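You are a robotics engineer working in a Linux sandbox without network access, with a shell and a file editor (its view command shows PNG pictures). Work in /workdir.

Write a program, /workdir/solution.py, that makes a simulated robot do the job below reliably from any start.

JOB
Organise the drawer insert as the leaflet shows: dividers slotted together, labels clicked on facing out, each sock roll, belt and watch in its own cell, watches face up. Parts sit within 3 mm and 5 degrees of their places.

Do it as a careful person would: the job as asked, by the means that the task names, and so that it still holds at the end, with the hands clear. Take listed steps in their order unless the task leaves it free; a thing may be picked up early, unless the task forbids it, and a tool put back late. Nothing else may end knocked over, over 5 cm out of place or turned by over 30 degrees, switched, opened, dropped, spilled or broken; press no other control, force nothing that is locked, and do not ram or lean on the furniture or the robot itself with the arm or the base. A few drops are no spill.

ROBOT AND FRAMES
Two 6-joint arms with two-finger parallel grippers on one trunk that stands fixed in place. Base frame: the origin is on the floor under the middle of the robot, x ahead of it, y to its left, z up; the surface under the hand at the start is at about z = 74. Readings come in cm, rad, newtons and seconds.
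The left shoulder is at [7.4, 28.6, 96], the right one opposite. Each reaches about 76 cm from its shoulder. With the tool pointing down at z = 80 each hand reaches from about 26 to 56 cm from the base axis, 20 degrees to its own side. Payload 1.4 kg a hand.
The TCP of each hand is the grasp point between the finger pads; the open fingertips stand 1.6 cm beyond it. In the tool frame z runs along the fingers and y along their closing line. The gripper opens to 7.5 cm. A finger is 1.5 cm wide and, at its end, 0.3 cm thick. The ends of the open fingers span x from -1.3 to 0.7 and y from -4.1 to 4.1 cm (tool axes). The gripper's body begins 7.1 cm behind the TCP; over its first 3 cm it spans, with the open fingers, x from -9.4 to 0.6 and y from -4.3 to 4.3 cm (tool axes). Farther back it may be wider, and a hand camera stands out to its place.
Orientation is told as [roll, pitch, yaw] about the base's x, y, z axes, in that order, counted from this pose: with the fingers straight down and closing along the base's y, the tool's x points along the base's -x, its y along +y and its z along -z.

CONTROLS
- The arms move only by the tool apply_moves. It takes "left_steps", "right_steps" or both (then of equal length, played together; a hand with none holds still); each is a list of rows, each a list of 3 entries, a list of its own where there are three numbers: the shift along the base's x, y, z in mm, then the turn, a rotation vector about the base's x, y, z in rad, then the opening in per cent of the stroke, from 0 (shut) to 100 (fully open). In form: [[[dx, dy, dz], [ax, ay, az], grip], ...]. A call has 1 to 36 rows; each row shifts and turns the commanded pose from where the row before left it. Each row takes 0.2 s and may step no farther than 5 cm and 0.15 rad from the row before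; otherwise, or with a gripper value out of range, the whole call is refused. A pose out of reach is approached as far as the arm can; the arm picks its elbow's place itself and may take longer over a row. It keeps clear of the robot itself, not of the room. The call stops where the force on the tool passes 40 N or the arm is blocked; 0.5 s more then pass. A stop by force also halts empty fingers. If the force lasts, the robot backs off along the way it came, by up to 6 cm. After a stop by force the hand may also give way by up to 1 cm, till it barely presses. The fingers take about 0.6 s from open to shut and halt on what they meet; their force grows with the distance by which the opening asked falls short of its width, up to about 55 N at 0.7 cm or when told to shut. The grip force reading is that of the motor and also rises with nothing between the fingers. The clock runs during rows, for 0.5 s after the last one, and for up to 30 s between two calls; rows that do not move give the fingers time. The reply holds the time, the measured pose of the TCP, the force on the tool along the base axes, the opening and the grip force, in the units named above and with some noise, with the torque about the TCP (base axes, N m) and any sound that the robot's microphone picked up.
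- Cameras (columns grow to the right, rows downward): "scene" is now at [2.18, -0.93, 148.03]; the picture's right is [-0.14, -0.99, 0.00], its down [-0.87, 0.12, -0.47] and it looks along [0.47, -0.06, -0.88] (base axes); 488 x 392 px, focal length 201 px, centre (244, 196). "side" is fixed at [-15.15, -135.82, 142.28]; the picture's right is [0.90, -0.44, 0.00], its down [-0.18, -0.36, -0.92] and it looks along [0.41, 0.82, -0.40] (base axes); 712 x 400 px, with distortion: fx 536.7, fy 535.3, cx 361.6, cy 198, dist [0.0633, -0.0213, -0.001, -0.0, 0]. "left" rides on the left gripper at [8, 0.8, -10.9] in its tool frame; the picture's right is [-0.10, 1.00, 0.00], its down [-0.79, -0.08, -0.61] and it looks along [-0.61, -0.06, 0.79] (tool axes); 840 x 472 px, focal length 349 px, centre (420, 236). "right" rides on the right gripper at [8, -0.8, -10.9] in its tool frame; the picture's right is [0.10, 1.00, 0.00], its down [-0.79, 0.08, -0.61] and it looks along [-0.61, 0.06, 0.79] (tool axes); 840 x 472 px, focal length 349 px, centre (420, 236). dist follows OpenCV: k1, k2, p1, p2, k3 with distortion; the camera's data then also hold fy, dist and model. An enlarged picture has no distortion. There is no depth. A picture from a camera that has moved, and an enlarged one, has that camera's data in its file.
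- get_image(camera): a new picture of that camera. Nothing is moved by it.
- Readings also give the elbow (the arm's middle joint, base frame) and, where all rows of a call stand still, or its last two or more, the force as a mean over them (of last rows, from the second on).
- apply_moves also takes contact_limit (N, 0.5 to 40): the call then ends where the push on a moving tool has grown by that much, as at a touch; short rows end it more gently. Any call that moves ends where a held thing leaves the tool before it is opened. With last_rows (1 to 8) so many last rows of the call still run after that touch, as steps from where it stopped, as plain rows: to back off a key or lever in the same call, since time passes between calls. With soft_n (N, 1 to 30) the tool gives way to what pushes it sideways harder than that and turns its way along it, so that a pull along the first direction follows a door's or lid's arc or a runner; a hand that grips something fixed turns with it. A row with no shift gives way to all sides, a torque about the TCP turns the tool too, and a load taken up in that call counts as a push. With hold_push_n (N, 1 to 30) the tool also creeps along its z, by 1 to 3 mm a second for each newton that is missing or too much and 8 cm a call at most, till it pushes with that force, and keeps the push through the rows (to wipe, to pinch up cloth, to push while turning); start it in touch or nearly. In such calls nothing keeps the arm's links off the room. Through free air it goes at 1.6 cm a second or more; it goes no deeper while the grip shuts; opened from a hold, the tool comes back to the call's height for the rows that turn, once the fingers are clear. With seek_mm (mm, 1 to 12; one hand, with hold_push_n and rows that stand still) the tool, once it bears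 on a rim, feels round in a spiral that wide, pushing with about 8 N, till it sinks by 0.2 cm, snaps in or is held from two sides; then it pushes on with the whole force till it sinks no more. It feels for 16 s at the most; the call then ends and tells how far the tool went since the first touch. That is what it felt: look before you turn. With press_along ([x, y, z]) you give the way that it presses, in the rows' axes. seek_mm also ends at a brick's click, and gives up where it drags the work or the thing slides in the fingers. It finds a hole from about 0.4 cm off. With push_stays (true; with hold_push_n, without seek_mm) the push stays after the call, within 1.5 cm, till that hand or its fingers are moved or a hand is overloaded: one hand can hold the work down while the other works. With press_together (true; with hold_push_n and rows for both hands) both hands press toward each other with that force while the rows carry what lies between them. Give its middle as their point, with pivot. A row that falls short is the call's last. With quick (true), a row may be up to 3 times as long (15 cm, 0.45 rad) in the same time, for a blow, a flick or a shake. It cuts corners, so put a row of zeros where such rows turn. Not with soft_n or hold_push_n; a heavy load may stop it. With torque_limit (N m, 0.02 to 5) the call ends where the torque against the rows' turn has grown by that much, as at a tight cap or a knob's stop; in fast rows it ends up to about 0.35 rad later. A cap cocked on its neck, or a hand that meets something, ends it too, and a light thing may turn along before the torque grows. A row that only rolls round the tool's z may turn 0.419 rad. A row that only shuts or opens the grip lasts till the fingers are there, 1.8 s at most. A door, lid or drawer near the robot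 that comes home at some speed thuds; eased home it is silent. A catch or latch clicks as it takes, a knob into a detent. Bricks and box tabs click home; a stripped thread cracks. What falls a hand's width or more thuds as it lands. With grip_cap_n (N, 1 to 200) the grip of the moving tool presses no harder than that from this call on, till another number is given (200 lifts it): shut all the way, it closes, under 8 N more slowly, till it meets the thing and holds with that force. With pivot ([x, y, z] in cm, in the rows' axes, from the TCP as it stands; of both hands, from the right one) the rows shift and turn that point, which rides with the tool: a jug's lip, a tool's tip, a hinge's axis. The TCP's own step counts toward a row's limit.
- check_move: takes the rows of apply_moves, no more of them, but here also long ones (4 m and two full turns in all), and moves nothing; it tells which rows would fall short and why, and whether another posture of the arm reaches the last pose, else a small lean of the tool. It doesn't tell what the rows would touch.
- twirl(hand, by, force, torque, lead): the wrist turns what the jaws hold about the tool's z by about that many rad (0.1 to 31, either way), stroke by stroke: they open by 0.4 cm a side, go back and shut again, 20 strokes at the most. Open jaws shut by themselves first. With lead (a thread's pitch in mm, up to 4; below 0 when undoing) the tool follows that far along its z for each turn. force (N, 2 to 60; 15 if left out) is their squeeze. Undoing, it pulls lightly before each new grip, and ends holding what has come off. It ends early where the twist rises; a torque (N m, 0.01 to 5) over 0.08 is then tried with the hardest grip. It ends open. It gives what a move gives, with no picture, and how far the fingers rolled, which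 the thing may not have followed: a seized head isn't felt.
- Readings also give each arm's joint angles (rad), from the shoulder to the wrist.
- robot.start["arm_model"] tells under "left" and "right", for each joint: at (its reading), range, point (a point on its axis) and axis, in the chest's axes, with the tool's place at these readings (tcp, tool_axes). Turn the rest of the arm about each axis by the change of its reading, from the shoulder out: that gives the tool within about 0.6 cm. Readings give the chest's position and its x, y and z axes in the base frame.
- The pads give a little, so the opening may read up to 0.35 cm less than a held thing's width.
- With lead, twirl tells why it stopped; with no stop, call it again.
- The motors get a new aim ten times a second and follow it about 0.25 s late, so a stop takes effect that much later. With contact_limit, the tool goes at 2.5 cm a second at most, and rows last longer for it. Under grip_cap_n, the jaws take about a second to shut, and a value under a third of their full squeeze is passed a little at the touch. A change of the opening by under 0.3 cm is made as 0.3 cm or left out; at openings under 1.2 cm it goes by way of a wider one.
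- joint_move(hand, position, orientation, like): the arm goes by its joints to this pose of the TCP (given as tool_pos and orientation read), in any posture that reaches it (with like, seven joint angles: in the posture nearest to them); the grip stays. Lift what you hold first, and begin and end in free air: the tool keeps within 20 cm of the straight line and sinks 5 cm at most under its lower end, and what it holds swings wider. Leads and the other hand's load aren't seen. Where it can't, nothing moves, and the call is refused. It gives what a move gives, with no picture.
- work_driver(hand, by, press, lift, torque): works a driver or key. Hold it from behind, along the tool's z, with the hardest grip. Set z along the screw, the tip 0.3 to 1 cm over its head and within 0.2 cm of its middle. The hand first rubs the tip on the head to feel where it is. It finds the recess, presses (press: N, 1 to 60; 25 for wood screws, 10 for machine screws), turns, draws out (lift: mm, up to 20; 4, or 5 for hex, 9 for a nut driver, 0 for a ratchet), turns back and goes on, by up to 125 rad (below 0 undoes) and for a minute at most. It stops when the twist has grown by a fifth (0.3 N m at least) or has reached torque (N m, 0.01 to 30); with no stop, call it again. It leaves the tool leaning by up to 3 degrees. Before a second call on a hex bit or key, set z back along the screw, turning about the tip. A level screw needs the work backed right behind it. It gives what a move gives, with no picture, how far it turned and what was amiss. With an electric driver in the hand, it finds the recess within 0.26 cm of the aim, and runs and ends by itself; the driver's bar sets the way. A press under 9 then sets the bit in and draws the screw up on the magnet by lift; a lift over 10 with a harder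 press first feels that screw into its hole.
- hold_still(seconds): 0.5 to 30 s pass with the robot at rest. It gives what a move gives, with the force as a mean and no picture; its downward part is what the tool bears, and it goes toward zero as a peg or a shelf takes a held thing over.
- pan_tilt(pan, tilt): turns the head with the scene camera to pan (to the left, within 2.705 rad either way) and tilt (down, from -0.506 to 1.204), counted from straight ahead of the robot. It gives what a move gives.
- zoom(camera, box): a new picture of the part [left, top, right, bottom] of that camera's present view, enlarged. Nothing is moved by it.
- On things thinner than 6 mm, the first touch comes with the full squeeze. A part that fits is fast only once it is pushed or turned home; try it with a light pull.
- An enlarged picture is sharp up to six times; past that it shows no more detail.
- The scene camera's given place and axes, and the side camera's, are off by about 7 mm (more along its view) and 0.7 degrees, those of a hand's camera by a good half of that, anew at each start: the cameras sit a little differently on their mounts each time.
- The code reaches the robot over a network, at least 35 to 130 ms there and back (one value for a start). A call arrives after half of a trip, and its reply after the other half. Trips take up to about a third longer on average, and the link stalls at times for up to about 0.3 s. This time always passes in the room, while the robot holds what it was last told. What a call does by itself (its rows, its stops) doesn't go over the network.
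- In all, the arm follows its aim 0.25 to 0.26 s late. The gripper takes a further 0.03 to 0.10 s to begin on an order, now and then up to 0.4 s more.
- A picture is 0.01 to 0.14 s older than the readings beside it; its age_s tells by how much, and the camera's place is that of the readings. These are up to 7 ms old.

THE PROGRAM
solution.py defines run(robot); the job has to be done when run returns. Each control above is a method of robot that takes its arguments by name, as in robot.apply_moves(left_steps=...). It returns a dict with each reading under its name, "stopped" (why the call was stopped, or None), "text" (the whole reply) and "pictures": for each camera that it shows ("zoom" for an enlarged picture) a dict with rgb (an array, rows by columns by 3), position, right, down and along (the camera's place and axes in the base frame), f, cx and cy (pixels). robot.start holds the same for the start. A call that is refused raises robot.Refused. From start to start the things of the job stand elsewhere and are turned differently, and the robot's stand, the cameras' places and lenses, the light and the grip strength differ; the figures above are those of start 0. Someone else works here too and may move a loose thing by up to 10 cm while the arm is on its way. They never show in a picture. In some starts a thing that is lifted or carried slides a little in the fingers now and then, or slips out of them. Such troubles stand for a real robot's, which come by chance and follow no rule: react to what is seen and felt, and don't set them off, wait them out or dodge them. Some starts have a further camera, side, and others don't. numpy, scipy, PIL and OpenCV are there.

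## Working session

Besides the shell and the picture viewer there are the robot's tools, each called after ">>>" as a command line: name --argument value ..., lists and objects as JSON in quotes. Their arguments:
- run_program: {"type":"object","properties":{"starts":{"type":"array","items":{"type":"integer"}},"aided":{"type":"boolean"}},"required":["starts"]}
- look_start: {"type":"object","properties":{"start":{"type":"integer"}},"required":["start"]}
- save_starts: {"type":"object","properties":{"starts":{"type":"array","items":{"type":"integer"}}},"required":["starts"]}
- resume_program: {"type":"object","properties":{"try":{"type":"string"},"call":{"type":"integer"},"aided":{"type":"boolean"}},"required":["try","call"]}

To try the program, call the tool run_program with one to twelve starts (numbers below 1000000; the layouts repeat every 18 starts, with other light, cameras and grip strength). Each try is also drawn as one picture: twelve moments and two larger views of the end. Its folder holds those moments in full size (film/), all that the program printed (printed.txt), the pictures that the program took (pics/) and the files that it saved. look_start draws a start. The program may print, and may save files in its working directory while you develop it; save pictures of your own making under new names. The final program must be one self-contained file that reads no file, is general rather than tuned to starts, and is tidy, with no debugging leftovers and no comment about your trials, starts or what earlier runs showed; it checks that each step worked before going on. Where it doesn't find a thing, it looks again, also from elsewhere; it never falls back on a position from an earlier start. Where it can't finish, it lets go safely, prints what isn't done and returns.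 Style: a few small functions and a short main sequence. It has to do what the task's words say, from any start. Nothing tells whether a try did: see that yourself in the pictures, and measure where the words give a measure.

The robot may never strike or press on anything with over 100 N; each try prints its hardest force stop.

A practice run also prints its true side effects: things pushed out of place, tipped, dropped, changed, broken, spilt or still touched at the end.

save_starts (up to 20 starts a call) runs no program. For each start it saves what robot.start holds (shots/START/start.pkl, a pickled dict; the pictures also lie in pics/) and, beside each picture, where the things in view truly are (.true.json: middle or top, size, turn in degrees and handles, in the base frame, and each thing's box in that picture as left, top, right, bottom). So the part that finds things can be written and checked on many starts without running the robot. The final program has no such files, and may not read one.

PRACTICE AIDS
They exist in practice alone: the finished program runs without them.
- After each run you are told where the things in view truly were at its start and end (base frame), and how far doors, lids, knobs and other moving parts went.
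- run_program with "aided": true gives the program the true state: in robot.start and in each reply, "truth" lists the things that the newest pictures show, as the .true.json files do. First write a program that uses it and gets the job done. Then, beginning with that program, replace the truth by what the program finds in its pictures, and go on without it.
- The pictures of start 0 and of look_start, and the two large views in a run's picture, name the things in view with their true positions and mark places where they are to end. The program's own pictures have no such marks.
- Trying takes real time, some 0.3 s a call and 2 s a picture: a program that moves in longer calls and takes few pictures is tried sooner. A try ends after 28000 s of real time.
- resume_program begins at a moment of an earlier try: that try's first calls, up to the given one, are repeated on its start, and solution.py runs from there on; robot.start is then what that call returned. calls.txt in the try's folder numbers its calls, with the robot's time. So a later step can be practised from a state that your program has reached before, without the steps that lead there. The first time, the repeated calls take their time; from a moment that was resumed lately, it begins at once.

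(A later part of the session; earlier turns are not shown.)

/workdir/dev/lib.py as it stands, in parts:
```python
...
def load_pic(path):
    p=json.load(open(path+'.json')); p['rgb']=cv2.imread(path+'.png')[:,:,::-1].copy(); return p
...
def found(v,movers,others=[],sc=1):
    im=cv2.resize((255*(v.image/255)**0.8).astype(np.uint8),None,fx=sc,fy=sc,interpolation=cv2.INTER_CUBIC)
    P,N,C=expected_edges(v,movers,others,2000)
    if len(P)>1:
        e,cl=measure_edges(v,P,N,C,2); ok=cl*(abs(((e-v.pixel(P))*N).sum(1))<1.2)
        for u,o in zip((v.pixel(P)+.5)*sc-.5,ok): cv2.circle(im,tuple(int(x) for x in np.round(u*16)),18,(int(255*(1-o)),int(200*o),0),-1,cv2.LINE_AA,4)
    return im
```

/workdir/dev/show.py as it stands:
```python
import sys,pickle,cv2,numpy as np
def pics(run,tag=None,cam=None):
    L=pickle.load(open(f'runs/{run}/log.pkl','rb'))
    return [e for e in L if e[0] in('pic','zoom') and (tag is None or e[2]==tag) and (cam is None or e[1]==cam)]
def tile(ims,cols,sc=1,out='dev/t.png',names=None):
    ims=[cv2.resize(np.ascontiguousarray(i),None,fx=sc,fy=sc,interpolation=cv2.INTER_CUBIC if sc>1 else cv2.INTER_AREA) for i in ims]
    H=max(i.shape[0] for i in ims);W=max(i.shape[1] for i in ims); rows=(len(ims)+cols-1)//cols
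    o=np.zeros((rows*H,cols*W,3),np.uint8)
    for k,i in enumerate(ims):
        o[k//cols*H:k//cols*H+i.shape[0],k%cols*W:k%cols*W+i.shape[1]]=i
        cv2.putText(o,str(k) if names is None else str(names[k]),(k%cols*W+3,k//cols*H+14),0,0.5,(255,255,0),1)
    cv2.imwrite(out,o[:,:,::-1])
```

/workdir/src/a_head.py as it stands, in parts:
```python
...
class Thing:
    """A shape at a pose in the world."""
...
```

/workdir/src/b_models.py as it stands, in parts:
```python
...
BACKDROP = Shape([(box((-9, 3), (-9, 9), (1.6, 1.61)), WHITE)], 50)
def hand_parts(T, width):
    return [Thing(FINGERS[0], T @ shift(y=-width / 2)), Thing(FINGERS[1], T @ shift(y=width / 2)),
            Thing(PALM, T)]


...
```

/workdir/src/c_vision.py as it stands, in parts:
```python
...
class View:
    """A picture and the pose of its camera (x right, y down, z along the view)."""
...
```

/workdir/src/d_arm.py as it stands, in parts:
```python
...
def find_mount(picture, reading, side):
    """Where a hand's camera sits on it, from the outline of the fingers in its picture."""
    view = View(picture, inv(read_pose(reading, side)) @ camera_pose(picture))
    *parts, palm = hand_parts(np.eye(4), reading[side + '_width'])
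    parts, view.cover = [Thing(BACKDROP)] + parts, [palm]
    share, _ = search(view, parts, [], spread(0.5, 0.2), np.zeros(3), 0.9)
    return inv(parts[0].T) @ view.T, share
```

```bash
cd /workdir && cat src/e_motion.py src/f_bench.py
```

```text
# ---------------------------------------------------------------- moving an arm

def clearance(parts, obstacles, cap=2.0):
    """The least distance between two lists of things, up to cap."""
    points = np.vstack([apply(t.T, t.shape.points) for t in parts])
    low, high, least = points.min(0) - cap, points.max(0) + cap, cap
    for obstacle in obstacles:
        corners = apply(obstacle.T, obstacle.shape.corners)
        if (corners.min(0) < high).all() and (corners.max(0) > low).all():
            least = min(least, obstacle.distance(points, cap).min())
            edges = apply(obstacle.T, obstacle.shape.points)
            edges = edges[((edges > low) & (edges < high)).all(1)]
            if len(edges):
                least = min(least, *[t.distance(edges, cap).min() for t in parts])
    return least


def eased(count):
    return (1 - np.cos(np.pi * np.arange(1, count + 1) / count)) / 2


class Arm:
    """Brings a hand to true poses in the world, against the friction in the arm's joints."""

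    def __init__(self, robot, side):
        self.robot, self.side = robot, side
        self.calibration = Calibration(FEET[side], np.eye(4))
        self.q = self.aim = angles_for(inv(FEET[side]) @ read_pose(robot.start, side))
        self.play, self.bias = np.zeros(6), np.zeros(6)
        self.drag = np.array([0.25, 0.8, 0.45, 0.55, 0.55, 0.4]) * DEG
        self.opening, self.held, self.hold = 7.5, None, None
        self.update(robot.start)

    def update(self, reply):
        q = angles_for(inv(FEET[self.side]) @ read_pose(reply, self.side))
        self.play = np.clip(self.play + (q - self.q) / (0.15 * DEG), -1, 1)
        self.q, self.reply, self.width = q, reply, reply[self.side + '_width']
        self.T = self.calibration.hand(q, self.play)
        if self.held:
            self.held.T = self.T @ self.hold

    def parts(self, T=None, width=None):
        """The hand and what it holds, at a pose."""
        T = self.T if T is None else T
        parts = hand_parts(T, self.width if width is None else width) + [Thing(WRIST_PARTS, T)]
        return parts + ([Thing(self.held.shape, T @ self.hold)] if self.held else [])

    def room(self, T):
        """How far (rad) the joints would be from their limits at a pose; below 0: out of reach."""
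        q = self.calibration.angles(T)
        return np.nan_to_num(np.minimum(q - JOINT_LOW, JOINT_HIGH - q).min(), nan=-1.0)

    def send(self, aims, **options):
        """Commands these joint angles, one row each or more where the step is long."""
        rows, poses = [], [chain(aim)[0] for aim in [self.aim] + list(aims)]
        for A, B in zip(poses, poses[1:]):
            step = gap(A, B)
            n = int(max(norm(step[:3]) / 4.5, norm(step[3:]) / 0.14)) + 1
            rows += [[list(step[:3] * 10 / n), list(step[3:] / n), self.opening / 0.075]] * n
        self.aim = aims[-1]
        for k in range(0, len(rows), 36):
            self.update(self.robot.apply_moves(**{self.side + '_steps': rows[k:k + 36]}, **options))
            if self.reply['stopped']:
                self.aim = self.q + self.bias
                raise Trouble(f'the {self.side} arm was stopped: {self.reply["stopped"]}')

    def follow(self, path, free=True):
        """Moves through these joint angles, each aimed beyond by what its friction will take."""
        before, at, lead, way, aims = self.q, self.q, self.aim - self.q, np.zeros(6), []
        for q in path:
            moves = abs(q - at) > 0.07 * DEG
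            way, at = np.where(moves, np.sign(q - at), way), np.where(moves, q, at)
            aims.append(at + np.where(way, self.bias + self.drag * way, lead))
        self.send(aims + aims[-1:])
        if free:
            short = np.clip(at - self.q, -0.6 * DEG, 0.6 * DEG) * abs(way)
            stuck = abs(self.q - before) < 0.04 * DEG
            self.bias = self.bias + np.where(stuck, 0.07 * DEG * way, 0.25 * short)
            self.drag = np.maximum(self.drag + 0.08 * short * way, 0.1 * DEG)

    def slide(self, T, step=1.0, free=True):
        """Moves the hand in a straight line."""
        x = gap(self.T, T)
        count = int(1.6 * max(norm(x[:3]), 25 * norm(x[3:])) / step) + 1
        poses = [nudge(self.T, s * x) for s in eased(count)]
        if min(self.room(pose) for pose in poses) < -0.04:
            raise Trouble(f'a pose is out of reach of the {self.side} arm')
        way = np.sign(self.calibration.angles(T) - self.q)
        play = np.where(abs(self.calibration.angles(T) - self.q) > 0.3 * DEG, way, self.play)
        self.follow([self.calibration.angles(pose, play) for pose in poses], free)

    def settle(self, T, within=0.1, points=np.zeros((1, 3)), tries=8):
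        """Slides to a pose and corrects till the given points of the hand are near their places."""
        for _ in range(tries):
            miss = norm(apply(self.T, points) - apply(T, points)).max()
            if miss < within and norm(gap(self.T, T)[3:]) < 10 * DEG * within:
                break
            self.slide(T)

    def bear(self, T, force, point):
        """Aims at a pose and so far beyond it that the arm's soft joints push with this force (N)."""
        q = self.calibration.angles(T)
        hand, points, axes = chain(q)
        X = hand @ inv(T)
        torques = np.cross(axes, apply(X, point) - points) @ X[:3, :3] @ force / 100
        goal = q + self.bias + torques / STIFFNESS + self.drag * np.tanh(torques / STIFFNESS / DEG)
        self.send([self.aim + s * (goal - self.aim) for s in (0.25, 0.5, 0.75, 1, 1)])

    def relax(self):
        """Takes the strain off the joints where they stand."""
        self.bear(self.T, np.zeros(3), self.T[:3, 3])

    def swing(self, goal, obstacles, margin=1.5):
        """Moves by the joints to these angles, in an arc high enough to clear the obstacles."""
        def room(q):
            return clearance(self.parts(self.calibration.hand(q, 0)), obstacles, margin)

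        needed = min(room(self.q), room(goal)) - 0.15
        for rise in (0, 0.1, 0.2, 0.35, 0.5, 0.7):
            count = int(max(abs(goal - self.q).max(), 2 * rise) / 0.05) + 3
            s = eased(count)
            path = self.q + np.outer(s, goal - self.q)
            path[:, 1] -= rise * np.sqrt(4 * s * (1 - s))
            if all(room(q) >= needed for q in path):
                return self.follow(path)
        raise Trouble(f'no free way for the {self.side} arm')

    def grip(self, opening, rows=3, **options):
        self.opening = float(np.clip(opening, 0, 7.5))
        self.send([self.aim] * rows, **options)

    def take(self, thing):
        self.held, self.hold = thing, inv(self.T) @ thing.T

    def release(self, opening):
        self.held = None
        self.grip(opening)
# ---------------------------------------------------------------- the work place

def copies(things):
    return [Thing(t.shape, t.T, t.name) for t in things]


def shifted(view, X):
    """Moves a view, with the hand that it sees, by the transform X."""
    for part in [view] + view.cover:
        part.T = X @ part.T


class Bench:
    """What is known of the work place, and the ways to look at it."""

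    def __init__(self, robot):
        self.robot = robot
        self.left, self.right = self.arms = Arm(robot, 'left'), Arm(robot, 'right')
        self.kit = Thing(KIT)
        self.dividers = [Thing(LONG if y < 26 else SHORT, shift(2, y, 2)) for y in RACK_Y]
        self.loose, self.done, self.limits = {}, set(), []
        self.base = np.eye(4)

    def things(self, *but):
        """Everything that stands on the table."""
        but += tuple(arm.held for arm in self.arms)
        return [t for t in [self.kit, *self.dividers, *self.loose.values()] if t not in but]

    def obstacles(self, arm, *but):
        other = self.left if arm is self.right else self.right
        return self.things(*but) + self.limits + other.parts()

    def travel(self, arm, T, margin=1.5):
        if arm.room(T) < -0.04:
            raise Trouble(f'a pose is out of reach of the {arm.side} arm')
        arm.swing(arm.calibration.angles(T), self.obstacles(arm), margin)

    def fits(self, arm, T, width, margin, *but):
        """Whether the hand reaches a pose and has room there."""
        return arm.room(T) > 0.06 and clearance(arm.parts(T, width), self.obstacles(arm, *but), margin) >= margin

    def from_head(self, point, times):
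        view = self.enlarged('scene', *self.head, point, times)
        view.cover = self.left.parts()[:4] + self.right.parts()[:4]
        return view

    def park(self, arm):
        s = 1 if arm is self.left else -1
        goal = angles_for(inv(FEET[arm.side]) @ hand_pose((13, 55 * s, 100), 70 * DEG * s))
        if abs(goal - arm.q).max() > 0.1:
            arm.swing(goal, self.obstacles(arm) if self.limits else [])

    def picture(self, camera):
        return self.robot.get_image(camera=camera)['pictures'][camera]

    def enlarged(self, camera, picture, view, point, times):
        """A sharper view of what lies around a point of the given view."""
        half = view.size / times / 2
        middle = np.clip(view.pixel(np.array(point, float)), half, view.size - half)
        frame_box = [float(c) for c in np.r_[middle - half, middle + half]]
        zoom = self.robot.zoom(camera=camera, box=frame_box)['pictures']['zoom']
        close = View(zoom, view.T @ inv(camera_pose(picture)) @ camera_pose(zoom))
        close.cover = view.cover
        return close

    def find_kit(self):
        """Finds the insert and the rack with the head's camera, and from them the arms' feet."""
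        for tilt in (1.0, 0.9, 1.1):
            self.robot.pan_tilt(pan=0.05, tilt=tilt)
            picture = self.picture('scene')
            view, kit = View(picture, shift(-42, 0, -74.8) @ camera_pose(picture)), copies(self.things())
            search(view, kit, [], spread([7, 7, 0.7], [0.7, 0.7, 3]), np.zeros(3), 0.7, 8)
            shifted(view, inv(kit[0].T))
            views = [self.enlarged('scene', picture, view, (0, y, 0), 2.6) for y in (-30, 0, 30)]
            kit = copies(self.things())
            share, _ = fit(views, kit, [], spread(0.5, 0.5), np.zeros(3))
            if share > 0.62:
                break
        else:
            raise Trouble('the drawer insert was not found')
        for v in views + [view]:
            shifted(v, inv(kit[0].T))
        self.head = picture, view
        self.base = view.T @ inv(camera_pose(picture))
        self.limits = [BEYOND, Thing(PLATFORM, self.base)]
        for arm in self.arms:
            arm.calibration.foot = self.base @ FEET[arm.side]
            arm.update(arm.reply)
        return views

    def look(self, arm, picture=None):
        """A view from a hand's camera, placed by the kit; it also refines the arm's calibration."""
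        picture, calibration = picture or self.picture(arm.side), arm.calibration
        view = View(picture, calibration.camera(arm.q, arm.play))
        view.cover = hand_parts(view.T @ inv(calibration.mount), arm.width)
        view.picture, eye = picture, view.T[:3, 3]
        rates = calibration.rates(arm.q, arm.play)
        doubt = calibration.doubt(rates)
        blur = norm(pixel_rates(view, apply(view.T, [[0, 0, 28]] * 2), np.eye(2), eye) @ doubt).max()
        kit = copies(t for t in self.things() if t is self.kit or t in self.dividers)
        others = [t for t in self.obstacles(arm) if t is not BEYOND and t is not self.kit
                  and t not in self.dividers] + ([arm.held] if arm.held else [])
        if blur > 3:
            view.share, info = search(view, kit, others, 1.3 * doubt, eye)
        else:
            view.share, info = fit([view], kit, others, 1.5 * doubt, eye)
        if view.share > (0.55 if blur > 3 else 0.35):
            shifted(view, inv(kit[0].T))
            calibration.learn(arm.q, arm.play, rates, view.T, info)
            arm.update(arm.reply)
        return view

    def calibrate(self, arm):
        """Shows the kit to a hand's camera in varied postures, the first of them well above it."""
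        s = 1 if arm is self.left else -1
        stances = [((-2, 4 * s, 20), -25 * s, 15, 0), ((-6, 14 * s, 20), 15 * s, 5, 0),
                   ((0, 2 * s, 15), -70 * s, 25, 0), ((-4, 8 * s, 14), 30 * s, 20, 15 * s),
                   ((2, 22 * s, 14), -40 * s, 0, -10 * s), ((-9, -4 * s, 13), -95 * s, 20, 0),
                   ((0, 0, 13), 0, 30, 0), ((-4, 16 * s, 12), -80 * s, -10, 0)]
        mounted = False
        for p, *turns in stances:
            poses = [hand_pose(p, *np.add(turns, (0, lean, 0)) * DEG) for lean in (0, 10, 20, 30)]
            poses = [T for T in poses if arm.room(T) > 0.05
                     and clearance(arm.parts(T), self.obstacles(arm), 4) > 3]
            if not poses:
                continue
            self.travel(arm, poses[0], 3)
            picture = self.picture(arm.side)
            if not mounted:
                arm.calibration.mount, share = find_mount(picture, arm.reply, arm.side)
                mounted = share > 0.85
            if mounted:
                self.look(arm, picture)
        if len(arm.calibration.sightings) < 4:
            raise Trouble(f'the {arm.side} arm could not be calibrated')

    def inspect(self, arm, point, count=1, back=7.5):
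        """Views of a point from a hand's camera: a steep one first, then from other sides."""
        point = np.array(point, float)
        poses = [hand_pose(point, yaw * DEG, pitch * DEG) @ shift(z=-back)
                 for yaw in range(-150, 151, 15) for pitch in (-20, -10, 0, 10, 20, 32, 45)]
        poses = [T for T in poses if arm.room(T) > 0.1]
        eyes = np.array([(T @ arm.calibration.mount)[:3, 3] - point for T in poses]).reshape(-1, 3)
        eyes /= norm(eyes)[:, None]
        merit = eyes[:, 2] - [0.03 * abs(arm.calibration.angles(T) - arm.q).max() for T in poses]
        apart, views = np.full(len(poses), 0.6), []
        for _ in range(count):
            for k in np.argsort(-merit - 1.5 * apart):
                sight = point + np.outer(np.arange(3.5, back + 10, 0.3), eyes[k])
                if (self.fits(arm, poses[k], 7.5, 1.5)
                        and all(t.distance(sight).min() > 0.3 for t in [self.kit] + self.limits)):
                    self.travel(arm, poses[k])
                    views.append(balance(self.look(arm), self.things() + self.limits[1:]))
                    apart = np.minimum(apart, norm(eyes - eyes[k]))
                    break
        return views
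```

```bash
cd /workdir && cat src/g_dividers.py dev/trace.py dev/x4.py dev/lib.py
```

```text
# ---------------------------------------------------------------- dividers

def divider_grasp(bench, divider, place):
    """The hand's pose on a divider, as upright and as near its middle as the reach allows."""
    arm = bench.left
    options = itertools.product((0, 10, 17, 24, 30, 36),
                                (-1.8, 1.8, -5.5) if divider.shape is LONG else (0, -1.5, -6.5))
    for lean, x in sorted(options, key=lambda o: abs(o[0] - 11) + 4 * abs(o[1])):
        grasp = hand_pose((x, 0, 1.7), 0, lean * DEG)
        if (all(arm.room(shift(z=z) @ T @ grasp) > 0.12 for T in (divider.T, place) for z in (0, 7))
                and bench.fits(arm, divider.T @ grasp, 2.4, 0.3, divider)
                and bench.fits(arm, place @ grasp, 1.4, 0.2, divider)):
            return grasp
    raise Trouble('a divider cannot be reached')


def measure_divider(bench, divider):
    """Checks a divider over or in the insert with the idle hand's and the head's cameras.

    Its pose is changed only where another one, in the same plane, fits the pictures clearly better.
    """
    views = [bench.look(bench.right), bench.from_head(divider.T[:3, 3], 3.5)]
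    views[0].cover += bench.left.parts()[:4]
    others, axes, results = bench.things(divider), divider.T[:3, :3], []
    for far in (0, 1, 1, 1, 1):
        trial = Thing(divider.shape, divider.T)
        if far:
            match(views[0], [trial], others, spread([0.6, 0.02, 0.6], [0.1, 3, 0.1], axes), trial.T[:3, 3])
        share = fit(views, [trial], others, spread([0.1, 0.05, 0.1], [0.1, 0.4, 0.15], axes))[0]
        results.append((share - 0.1 * far, trial.T))
        if results[0][0] > 0.72:
            break
    log('  measure', [(round(s, 2), gap(divider.T, T)[:3], gap(divider.T, T)[3:] / DEG) for s, T in results[:1] + [max(results, key=lambda r: r[0])][:len(results) - 1]])
    share, divider.T = max(results, key=lambda r: r[0])
    return share


def pick_divider(bench, divider, place):
    arm, grasp = bench.left, divider_grasp(bench, divider, place)
    arm.grip(2.4, 1)
    bench.travel(arm, shift(z=7) @ divider.T @ grasp)
    bench.look(arm)
    arm.settle(shift(z=2.5) @ divider.T @ grasp, 0.2)
    arm.settle(divider.T @ grasp, 0.12)
    arm.grip(0)
    x = gap(inv(grasp), inv(arm.T) @ divider.T)
    divider.T = arm.T @ nudge(inv(grasp), x * [1, 0, 1, 0, 1, 0])
    arm.take(divider)
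    log('picked', arm.width, grasp[0, 3], round(np.arcsin(grasp[0, 2]) / DEG))
    arm.slide(shift(z=8) @ arm.T, 1.5)


def slot_divider(bench, divider, place):
    """Dips one end under the rim, finds the wall with it, levels out and slides down the slots."""
    arm, half = bench.left, divider.shape.high[0, 0]
    ends = apply(arm.hold, [(-half, 0, -2), (half, 0, -2)])

    def pose(along, height, tilt=0.0):
        corner = shift(half + along, 0, height - FLOOR_Z - 2) @ frame(ry(tilt))
        return place @ corner @ shift(-half, 0, 2) @ inv(arm.hold)

    def show(tag):
        log('  ', tag, apply(inv(place) @ arm.T, ends).ravel() + [half, 0, 2.8, -half, 0, 2.8], arm.width)

    def sinks_to(height):
        arm.slide(pose(0, height), 0.4, False)
        show(height)
        return apply(arm.T, ends)[:, 2].max() < height + 0.45

    tilt = 0.75 / half
    arm.settle(pose(-0.7, 7, tilt), 0.25, ends)
    arm.settle(pose(-0.7, 5.3, tilt), 0.2, ends)
    arm.slide(pose(0.4, 5.4, tilt), 0.4, False); show('c')
    arm.slide(pose(0.4, 5.4), 0.4, False)
    arm.settle(pose(0, 5.3), 0.13, ends); show('e')
    if not all(sinks_to(height) for height in (4.2, 3.2, 2.0, FLOOR_Z)):
        arm.relax()
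        return False
    arm.bear(pose(0, FLOOR_Z), (0, 0, -8), divider.T[:3, 3])
    arm.relax(); show('relaxed')
    return True


def fit_divider(bench, divider, place):
    arm = bench.left
    pick_divider(bench, divider, place)
    bench.travel(arm, shift(z=7) @ place @ inv(arm.hold))
    for _ in range(4):
        bench.look(arm)
        measure_divider(bench, divider)
        arm.take(divider)
        if slot_divider(bench, divider, place):
            break
        arm.slide(shift(z=7) @ place @ inv(arm.hold))
    else:
        raise Trouble('a divider does not go into its slots')
    arm.release(1.4)
    arm.slide(shift(z=6) @ arm.T)
    divider.T = place
    measure_divider(bench, divider)
    divider.T = place


def fit_dividers(bench):
    places = [frame(rz(-90 * DEG), (x, 0, FLOOR_Z + 2)) for x in LONG_X]
    places += [shift(0, y, FLOOR_Z + 2) for y in SHORT_Y]
    bench.right.grip(0, 1)
    bench.travel(bench.right, hand_pose((-6, -23, 24), 75 * DEG, 41 * DEG))
    for divider, place in zip(bench.dividers, places):
        fit_divider(bench, divider, place)


# ---- dev only
import pickle, time, traceback, base64, zlib
np.set_printoptions(precision=2, suppress=True, linewidth=170)
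LOGF = open('log.txt', 'w')
def log(*a): print(*a, file=LOGF, flush=True)
class Spy:
    def __init__(s, robot): s._r, s.start, s.Refused, s.n, s.calls = robot, robot.start, robot.Refused, 0, []
    def __getattr__(s, name):
        f = getattr(s._r, name)
        def g(**kw):
            r = f(**kw); s.n += 1
            extra = [str(v)[:200] for k, v in r.items() if ('reach' in k or 'sound' in k or k == 'stopped') and v]
            if extra: log('#', s.n, name, extra)
            s.calls.append((s.n, name, kw, {k: v for k, v in r.items() if k != 'pictures'}))
            return r
        return g
VIEWS = []
def keep(b, tag, view, things=None):
    VIEWS.append((b.robot.n, tag, view.T.copy(), view.f, view.centre, cv2.imencode('.jpg', view.image.clip(0, 255).astype(np.uint8), [1, 92])[1],
                  [(t.name, t.T.copy()) for t in (things or [])]))
_look = Bench.look
def look(s, arm, *a, **k):
    T = arm.T; t = time.process_time(); v = _look(s, arm, *a, **k)
    log('look', s.robot.n, arm.side, 'share %.2f' % v.share, 'at', arm.T[:3, 3], 'moved', gap(T, arm.T)[:3], gap(T, arm.T)[3:] / DEG, 't %.1f' % (time.process_time() - t))
    keep(s, 'look', v, [x for x in list(s.loose.values()) + s.dividers]); return v
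Bench.look = look
def _enc(o):
    if isinstance(o, Shape):
        for k, v in globals().items():
            if v is o: return ('G', k)
        return ('S', o.solids, getattr(o, 'step', 0.4))
    return None
import io
class _P(pickle.Pickler):
    def persistent_id(s, o):
        if isinstance(o, Spy): return ('R',)
        if isinstance(o, type) and globals().get(o.__name__) is o: return ('G', o.__name__)
        if isinstance(o, (Shape, Thing)):
            for k, v in globals().items():
                if v is o and k.isupper(): return ('G', k)
                if isinstance(v, dict) and k.isupper():
                    for kk, vv in v.items():
                        if vv is o: return ('D', k, kk)
def checkpoint(b, name):
    f = io.BytesIO(); pic, view = b.head; img = view.image; view.image = None; rgb = pic['rgb']; pic['rgb'] = None
    for a in b.arms: a.reply = {k: v for k, v in a.reply.items() if k != 'pictures'}
    _P(f).dump(b); view.image = img; pic['rgb'] = rgb
    open('ck_%s_%d.pkl' % (name, b.robot.n), 'wb').write(f.getvalue()); log('checkpoint', name, b.robot.n)
def restore(robot, data):
    class U(pickle.Unpickler):
        def persistent_load(s, p): return robot if p[0] == 'R' else globals()[p[1]] if p[0] == 'G' else globals()[p[1]][p[2]]
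    return U(io.BytesIO(data)).load()
_fh = Bench.from_head
def from_head(s, *a, **k):
    v = _fh(s, *a, **k); keep(s, 'head', v, list(s.loose.values()) + s.dividers); return v
Bench.from_head = from_head
def traced(body):
    def run(robot):
        spy = Spy(robot)
        try: body(spy)
        except Exception: print(traceback.format_exc()[-1500:]); log(traceback.format_exc())
        pickle.dump(spy.calls, open('calls.pkl', 'wb')); pickle.dump(VIEWS, open('views.pkl', 'wb'))
    return run
@traced
def run(robot):
    b = Bench(robot)
    for arm in b.arms: b.park(arm)
    for v in b.find_kit(): keep(b, 'scene', v)
    b.loose['items'] = Thing(Shape([(box((-17, 22), (-52, -17), (0, 4.8)), BLACK)], 3))
    b.from_head((2, -35, 2), 3.5); b.from_head((2, 38, 1), 3.5)
    b.calibrate(b.right)
    log('ITEMS')
    for p in ((-8, -26, 3), (-8, -42, 3), (5, -42, 3), (15, -42, 3), (15, -24, 3), (5, -26, 3)):
        for v in b.inspect(b.right, p, 1, 14): keep(b, 'items', v)
    b.park(b.right); b.calibrate(b.left)
    checkpoint(b, 'cal')
    try: fit_dividers(b)
    except Trouble as e: print(e); log(traceback.format_exc()); return
    checkpoint(b, 'div')
    a = b.left; a.grip(7.5, 1); V = []
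    for p in ((-11, 38, 1), (2, 40, 1), (15, 39, 1)):
        V += b.inspect(a, p, 1, 14)
    for v in V: keep(b, 'labels', v)
    for n in LABELS:
        blobs = sorted([(len(uv) / v.f ** 2 * norm(v.on_level(uv.mean(0), 1) - v.T[:3, 3]) ** 2, tuple(v.on_level(uv.mean(0), 1))) for v in V for uv in label_blobs(v, n)])[::-1]
        blobs = [x for x in blobs if x[1][1] > 17 and x[1][0] < 25]
        log(n, [(round(s), np.round(p[:2])) for s, p in blobs])
        if not blobs: continue
        p = np.array(blobs[0][1]); vs = b.inspect(a, p, 3)
        T, share = fit_label(vs, n, p, b.things())
        if T is not None: b.loose[n] = Thing(LABELS[n][0], T, n); log('LABEL', n, round(share, 2), T[:3, 3], T[:3, 0], T[:3, 2])
        for v in vs: keep(b, n, v, b.loose.values())
    checkpoint(b, 'lab')
import sys,pickle,glob,json,time,os
os.chdir('/workdir'); sys.path.insert(0,'/workdir/dev')
for _f in sorted(glob.glob('/workdir/src/[a-y]_*.py')): exec(compile(open(_f).read(),_f,'exec'))
from show import pics,tile
from scipy.optimize import least_squares
np.set_printoptions(precision=2,suppress=True,linewidth=170)
def load_pic(path):
    p=json.load(open(path+'.json')); p['rgb']=cv2.imread(path+'.png')[:,:,::-1].copy(); return p
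def overlay(view,movers,others=[],sc=1,col=(255,0,0),im=None,gamma=0.75):
    if im is None: im=cv2.resize((255*(view.image/255)**gamma).astype(np.uint8),None,fx=sc,fy=sc,interpolation=cv2.INTER_CUBIC)
    P=expected_edges(view,movers,others,3000)[0]
    for u in (view.pixel(P)+0.5)*sc-0.5: cv2.circle(im,tuple(int(x) for x in np.round(u*16)),11,col,-1,cv2.LINE_AA,4)
    return im
def render(view,things,k=2):
    W,H=view.size//k; uv=np.stack(np.meshgrid(np.arange(W),np.arange(H)),-1).reshape(-1,2)*float(k)
    return (np.exp(cast(view,things,uv)[1])-12).clip(0,255).reshape(H,W,3).astype(np.uint8)
def views(run):
    out=[]
    for n,tag,T,f,c,jpg,things in pickle.load(open(glob.glob(f'runs/{run}*')[0]+'/views.pkl','rb')):
        v=View(dict(f=f,cx=c[0]+.5,cy=c[1]+.5,rgb=np.zeros((4,4,3))),T); v.image=cv2.imdecode(jpg,1).astype(np.float32); v.size=np.array(v.image.shape[1::-1]); v.n,v.tag,v.things=n,tag,things; out.append(v)
    return out
def rack(): return [Thing(KIT)]+[Thing(LONG if y<26 else SHORT,shift(2,y,2)) for y in RACK_Y]
def found(v,movers,others=[],sc=1):
    im=cv2.resize((255*(v.image/255)**0.8).astype(np.uint8),None,fx=sc,fy=sc,interpolation=cv2.INTER_CUBIC)
    P,N,C=expected_edges(v,movers,others,2000)
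    if len(P)>1:
        e,cl=measure_edges(v,P,N,C,2); ok=cl*(abs(((e-v.pixel(P))*N).sum(1))<1.2)
        for u,o in zip((v.pixel(P)+.5)*sc-.5,ok): cv2.circle(im,tuple(int(x) for x in np.round(u*16)),18,(int(255*(1-o)),int(200*o),0),-1,cv2.LINE_AA,4)
    return im
```

```bash
cd /workdir && ls runs/015_start18 runs/015_start18/pics | head -120; cat runs/015_start18/log.txt | cut -c1-220 | tail -75; nproc; free -g
```

```text
runs/015_start18:
calls.pkl
calls.txt
ck_cal_62.pkl
ck_div_239.pkl
ck_lab_268.pkl
film
film.png
log.txt
pics
printed.txt
solution.py
views.pkl

runs/015_start18/pics:
000_left.json
000_left.png
000_right.json
000_right.png
000_scene.json
000_scene.png
000_side.json
000_side.png
007_scene.json
007_scene.png
008_zoom.json
008_zoom.png
009_zoom.json
009_zoom.png
010_zoom.json
010_zoom.png
011_zoom.json
011_zoom.png
012_zoom.json
012_zoom.png
016_right.json
016_right.png
019_right.json
019_right.png
022_right.json
022_right.png
026_right.json
026_right.png
030_right.json
030_right.png
033_right.json
033_right.png
036_right.json
036_right.png
039_right.json
039_right.png
041_right.json
041_right.png
044_right.json
044_right.png
046_right.json
046_right.png
049_right.json
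049_right.png
051_right.json
051_right.png
054_right.json
054_right.png
061_left.json
061_left.png
064_left.json
064_left.png
067_left.json
067_left.png
071_left.json
071_left.png
075_left.json
075_left.png
077_left.json
077_left.png
080_left.json
080_left.png
082_left.json
082_left.png
089_left.json
089_left.png
096_left.json
096_left.png
097_right.json
097_right.png
099_zoom.json
099_zoom.png
115_left.json
115_left.png
116_right.json
116_right.png
117_zoom.json
117_zoom.png
139_right.json
139_right.png
140_zoom.json
140_zoom.png
143_left.json
143_left.png
153_left.json
153_left.png
154_right.json
154_right.png
155_zoom.json
155_zoom.png
179_right.json
179_right.png
180_zoom.json
180_zoom.png
184_left.json
184_left.png
191_left.json
191_left.png
192_right.json
192_right.png
193_zoom.json
193_zoom.png
216_right.json
216_right.png
217_zoom.json
picked 0.31 -1.8 10
look 124 left share 0.59 at [-3.89  1.86 11.45] moved [0.01 0.02 0.  ] [0.03 0.03 0.  ] t 0.1
look 125 right share 0.71 at [ -5.9  -23.2   24.18] moved [ 0.01 -0.    0.  ] [-0.01  0.02 -0.  ] t 0.2
  measure [(np.float64(0.74), array([ 0.06, -0.04, -0.15]), array([-0.5 , -0.1 ,  0.12]))]
   c [ 0.08 -0.18  6.96  0.02 -0.08  5.18] 0.31
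   e [-0.04 -0.02  5.29 -0.04 -0.02  5.25] 0.31
   4.2 [-0.    0.01  4.31 -0.    0.08  4.39] 0.31
   3.2 [-0.02  0.09  3.29 -0.02  0.08  3.3 ] 0.31
   2.0 [0.08 0.1  2.18 0.08 0.09 2.26] 0.31
   0.8 [0.14 0.13 0.94 0.14 0.06 1.16] 0.31
   relaxed [ 0.04  0.08  0.63  0.04 -0.02  0.7 ] 0.31
look 148 right share 0.70 at [ -5.89 -23.2   24.18] moved [0.01 0.   0.  ] [-0.01  0.01  0.  ] t 0.1
  measure [(np.float64(0.66), array([-0.03,  0.03, -0.05]), array([ 0.11, -0.01,  0.05])), (np.float64(0.66), array([-0.03,  0.03, -0.05]), array([ 0.11, -0.01,  0.05]))]
look 152 left share 0.81 at [ 2.04 27.85 10.97] moved [ 0.01 -0.01  0.01] [-0.06  0.03  0.  ] t 0.1
picked 0.31 0.0 17
look 159 left share 0.70 at [ 0.15 -7.48 11.56] moved [ 0.06 -0.05  0.01] [-0.07 -0.    0.03] t 0.1
look 160 right share 0.72 at [ -5.89 -23.2   24.18] moved [0.01 0.   0.  ] [-0.01  0.01  0.  ] t 0.1
  measure [(np.float64(0.65), array([ 0.07, -0.13, -0.24]), array([ 0.01, -0.3 ,  0.12])), (np.float64(0.65), array([ 0.07, -0.13, -0.24]), array([ 0.01, -0.3 ,  0.12]))]
   c [0.11 0.08 6.92 0.05 0.11 5.26] 0.31
   e [-0.04 -0.    4.95 -0.04  0.01  4.92] 0.31
   4.2 [0.03 0.02 4.4  0.03 0.03 4.42] 0.31
   3.2 [ 0.01 -0.04  3.25  0.01 -0.05  3.21] 0.31
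   2.0 [ 0.1  -0.05  2.08  0.1  -0.08  2.17] 0.31
   0.8 [ 0.12 -0.11  0.87  0.12 -0.05  0.94] 0.31
   relaxed [ 0.07 -0.14  0.85  0.07 -0.14  0.92] 0.31
look 182 right share 0.72 at [ -5.89 -23.2   24.18] moved [-0.  0.  0.] [-0.01  0.   -0.  ] t 0.2
  measure [(np.float64(0.61), array([-0.09,  0.03, -0.01]), array([0.1, 0. , 0.1])), (np.float64(0.61), array([-0.09,  0.03, -0.01]), array([0.1, 0. , 0.1]))]
look 186 left share 0.82 at [ 1.97 31.78 10.81] moved [-0.01 -0.   -0.  ] [ 0.03 -0.01  0.  ] t 0.2
picked 0.33 0.0 10
look 192 left share 0.72 at [-0.16  0.01 11.27] moved [-0.02  0.01  0.  ] [ 0.    0.02 -0.03] t 0.2
look 193 right share 0.76 at [ -5.89 -23.2   24.18] moved [-0. -0.  0.] [-0.  0. -0.] t 0.2
  measure [(np.float64(0.66), array([ 0.06, -0.06,  0.02]), array([-0.02, -0.04,  0.09])), (np.float64(0.66), array([ 0.06, -0.06,  0.02]), array([-0.02, -0.04,  0.09]))]
   c [0.11 0.08 6.97 0.05 0.12 5.34] 0.33
   e [-0.    0.02  5.3  -0.    0.05  5.33] 0.33
   4.2 [-0.04 -0.01  4.35 -0.04 -0.03  4.35] 0.33
   3.2 [-0.03 -0.03  3.23 -0.03 -0.05  3.23] 0.33
   2.0 [ 0.02 -0.08  2.11  0.02 -0.1   2.15] 0.33
   0.8 [ 0.04 -0.06  0.95  0.04 -0.13  0.99] 0.33
   relaxed [-0.01 -0.05  0.86 -0.01 -0.08  0.88] 0.33
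look 210 right share 0.70 at [ -5.89 -23.2   24.18] moved [0. 0. 0.] [-0.01  0.    0.  ] t 0.2
  measure [(np.float64(0.56), array([-0.02,  0.04, -0.04]), array([0.07, 0.19, 0.05])), (np.float64(0.59), array([ 0.51,  0.02, -0.07]), array([ 0.02, -0.39,  0.05]))]
look 214 left share 0.81 at [ 2.07 35.54 10.83] moved [-0.   -0.01  0.  ] [ 0.01 -0.01 -0.01] t 0.1
picked 0.33 0.0 10
look 221 left share 0.65 at [ 0.04  7.53 11.41] moved [ 0.02 -0.01  0.01] [-0.01 -0.02  0.02] t 0.2
look 222 right share 0.67 at [ -5.88 -23.2   24.18] moved [ 0. -0.  0.] [-0.  0. -0.] t 0.2
  measure [(np.float64(0.6), array([0.06, 0.01, 0.11]), array([ 0.  , -0.21,  0.02])), (np.float64(0.6), array([0.06, 0.01, 0.11]), array([ 0.  , -0.21,  0.02]))]
   c [0.12 0.15 6.99 0.06 0.17 5.31] 0.33
   e [ 0.1  -0.04  5.35  0.1  -0.01  5.37] 0.33
   4.2 [ 0.05 -0.    4.12  0.05  0.03  4.16] 0.33
   3.2 [ 0.   -0.02  3.29  0.   -0.    3.28] 0.33
   2.0 [ 0.02 -0.02  2.22  0.02  0.    2.2 ] 0.33
   0.8 [ 0.02 -0.03  0.91  0.02 -0.01  0.93] 0.33
   relaxed [0.04 0.   0.91 0.04 0.01 0.95] 0.33
look 238 right share 0.66 at [ -5.88 -23.2   24.18] moved [ 0. -0.  0.] [0. 0. 0.] t 0.2
  measure [(np.float64(0.53), array([-0.04, -0.11,  0.03]), array([-0.07,  0.09,  0.02])), (np.float64(0.53), array([-0.04, -0.11,  0.03]), array([-0.07,  0.09,  0.02]))]
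checkpoint div 239
look 242 left share 0.80 at [-6.19 37.86 14.32] moved [0.03 0.01 0.02] [ 0.04 -0.02 -0.02] t 0.1
look 244 left share 0.72 at [ 4.01 38.86 14.73] moved [0.06 0.01 0.01] [ 0.02 -0.1  -0.  ] t 0.2
look 246 left share 0.84 at [14.81 34.44 14.21] moved [ 0.02 -0.01  0.01] [ 0.01  0.05 -0.03] t 0.1
pink label [(14, array([19., 37.])), (12, array([18., 37.]))]
look 249 left share 0.84 at [17.28 38.64  7.8 ] moved [-0.03 -0.01 -0.06] [ 0.07  0.12 -0.01] t 0.1
look 252 left share 0.86 at [17.6  37.49  8.45] moved [-0.02  0.01  0.01] [ 0.   -0.01  0.01] t 0.1
look 254 left share 0.76 at [17.57 35.99  8.26] moved [ 0.   -0.02 -0.01] [-0.01  0.   -0.  ] t 0.1
LABEL pink label 0.82 [18.9  37.24  0.94] [-0.01  0.01  1.  ] [ 0.24  0.97 -0.01]
green label [(18, array([-1., 43.])), (10, array([-2., 43.])), (7, array([ 7., 40.])), (3, array([-8., 42.]))]
look 256 left share 0.85 at [ 0.76 44.12  7.95] moved [ 0.    0.01 -0.01] [ 0.03 -0.02 -0.01] t 0.1
look 258 left share 0.64 at [-0.66 41.94  8.48] moved [-0.01 -0.01  0.  ] [-0.02  0.05 -0.  ] t 0.1
look 262 left share 0.86 at [-1.74 44.22  8.15] moved [-0.03 -0.02 -0.02] [-0.02  0.07 -0.01] t 0.2
LABEL green label 0.83 [-1.93 42.58  0.93] [-0. -0.  1.] [-0.85 -0.53 -0.  ]
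yellow label [(15, array([ 6., 39.])), (12, array([ 6., 39.])), (9, array([-9., 41.])), (6, array([ 5., 39.])), (4, array([-8., 41.])), (3, array([ 2., 41.]))]
look 264 left share 0.77 at [ 6.12 36.95  8.06] moved [0.02 0.   0.01] [ 0.01 -0.02 -0.01] t 0.1
look 266 left share 0.80 at [ 4.9  39.32  8.43] moved [-0.01  0.    0.  ] [ 0.   -0.    0.01] t 0.1
look 268 left share 0.75 at [ 5.93 38.07  8.44] moved [-0.02 -0.   -0.  ] [ 0.01  0.02 -0.01] t 0.1
LABEL yellow label 0.94 [ 6.54 39.85  0.85] [0.02 0.03 1.  ] [ 0.51  0.86 -0.04]
checkpoint lab 268
2
               total        used        free      shared  buff/cache   available
Mem:               3           0           3           0           0           3
Swap:              0           0           0
```

View /workdir/start0/pics/000_scene.png

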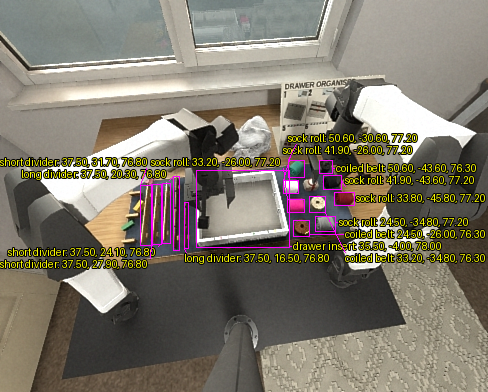

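```bash
cd /workdir && cat dev/show.py | head -40; cat > dev/m1.py <<'E'
exec(open('/workdir/dev/lib.py').read())
calls=pickle.load(open('runs/015_start30/calls.pkl','rb'))
fs=sorted(glob.glob('runs/015_start30/pics/*_right.json'))
rep=[c[3] for c in calls if c[1]=='get_image' and c[2]['camera']=='right']
ims=[]
for f,r in zip(fs[1:],rep):
    p=load_pic(f[:-5]); t=time.time()
    M,s=find_mount(p,r,'right'); print(f,round(s,2),M[:3,3],time.time()-t)
    v=View(p,M); *parts,palm=hand_parts(np.eye(4),r['right_width']); v.cover=[palm]
    ims.append(found(v,[Thing(BACKDROP)]+parts))
tile(ims,2)
E
python dev/m1.py
```

```text
import sys,pickle,cv2,numpy as np
def pics(run,tag=None,cam=None):
    L=pickle.load(open(f'runs/{run}/log.pkl','rb'))
    return [e for e in L if e[0] in('pic','zoom') and (tag is None or e[2]==tag) and (cam is None or e[1]==cam)]
def tile(ims,cols,sc=1,out='dev/t.png',names=None):
    ims=[cv2.resize(np.ascontiguousarray(i),None,fx=sc,fy=sc,interpolation=cv2.INTER_CUBIC if sc>1 else cv2.INTER_AREA) for i in ims]
    H=max(i.shape[0] for i in ims);W=max(i.shape[1] for i in ims); rows=(len(ims)+cols-1)//cols
    o=np.zeros((rows*H,cols*W,3),np.uint8)
    for k,i in enumerate(ims):
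        o[k//cols*H:k//cols*H+i.shape[0],k%cols*W:k%cols*W+i.shape[1]]=i
        cv2.putText(o,str(k) if names is None else str(names[k]),(k%cols*W+3,k//cols*H+14),0,0.5,(255,255,0),1)
    cv2.imwrite(out,o[:,:,::-1])Traceback (most recent call last):
  File "/workdir/dev/m1.py", line 8, in <module>
    M,s=find_mount(p,r,'right'); print(f,round(s,2),M[:3,3],time.time()-t)
        ~~~~~~~~~~^^^^^^^^^^^^^
  File "/workdir/src/d_arm.py", line 115, in find_mount
    view = View(picture, inv(read_pose(reading, side)) @ camera_pose(picture))
                             ~~~~~~~~~^^^^^^^^^^^^^^^
  File "/workdir/src/d_arm.py", line 106, in read_pose
    R = Rotation.from_euler('xyz', reading[side + '_orientation']).as_matrix()
                                   ~~~~~~~^^^^^^^^^^^^^^^^^^^^^^^
KeyError: 'right_orientation'
```

```bash
cd /workdir && cat > dev/m1.py <<'E'
exec(open('/workdir/dev/lib.py').read())
calls=pickle.load(open('runs/015_start30/calls.pkl','rb'))
fs=sorted(glob.glob('runs/015_start30/pics/*_right.json'))
rep=[calls[i-1][3] for i,c in enumerate(calls) if c[1]=='get_image' and c[2]['camera']=='right']
print([c[3].keys() for c in calls if c[1]=='get_image'][0])
ims=[]
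for f,r in zip(fs[1:],rep):
    p=load_pic(f[:-5]); t=time.time()
    M,s=find_mount(p,r,'right'); print(f,round(s,2),M[:3,3],time.time()-t)
    v=View(p,M); *parts,palm=hand_parts(np.eye(4),r['right_width']); v.cover=[palm]
    ims.append(found(v,[Thing(BACKDROP)]+parts))
tile(ims[:6],2)
E
python dev/m1.py
```

```text
dict_keys(['stopped', 'text', 'taken'])
runs/015_start30/pics/014_right.json 0.74 [  8.35  -0.47 -11.06] 0.42899632453918457
runs/015_start30/pics/016_right.json 0.45 [ 7.82 -0.26 -9.76] 0.39328813552856445
runs/015_start30/pics/019_right.json 0.73 [  8.31  -0.47 -11.03] 0.3953535556793213
runs/015_start30/pics/023_right.json 0.74 [  8.34  -0.45 -11.05] 0.4116971492767334
runs/015_start30/pics/027_right.json 0.52 [  7.72  -0.66 -10.11] 0.3968634605407715
runs/015_start30/pics/030_right.json 0.91 [  8.36  -0.5  -11.01] 0.104888916015625
runs/015_start30/pics/033_right.json 0.69 [  8.39  -0.46 -11.01] 0.4459354877471924
runs/015_start30/pics/036_right.json 0.98 [  8.37  -0.46 -10.98] 0.10477375984191895
```

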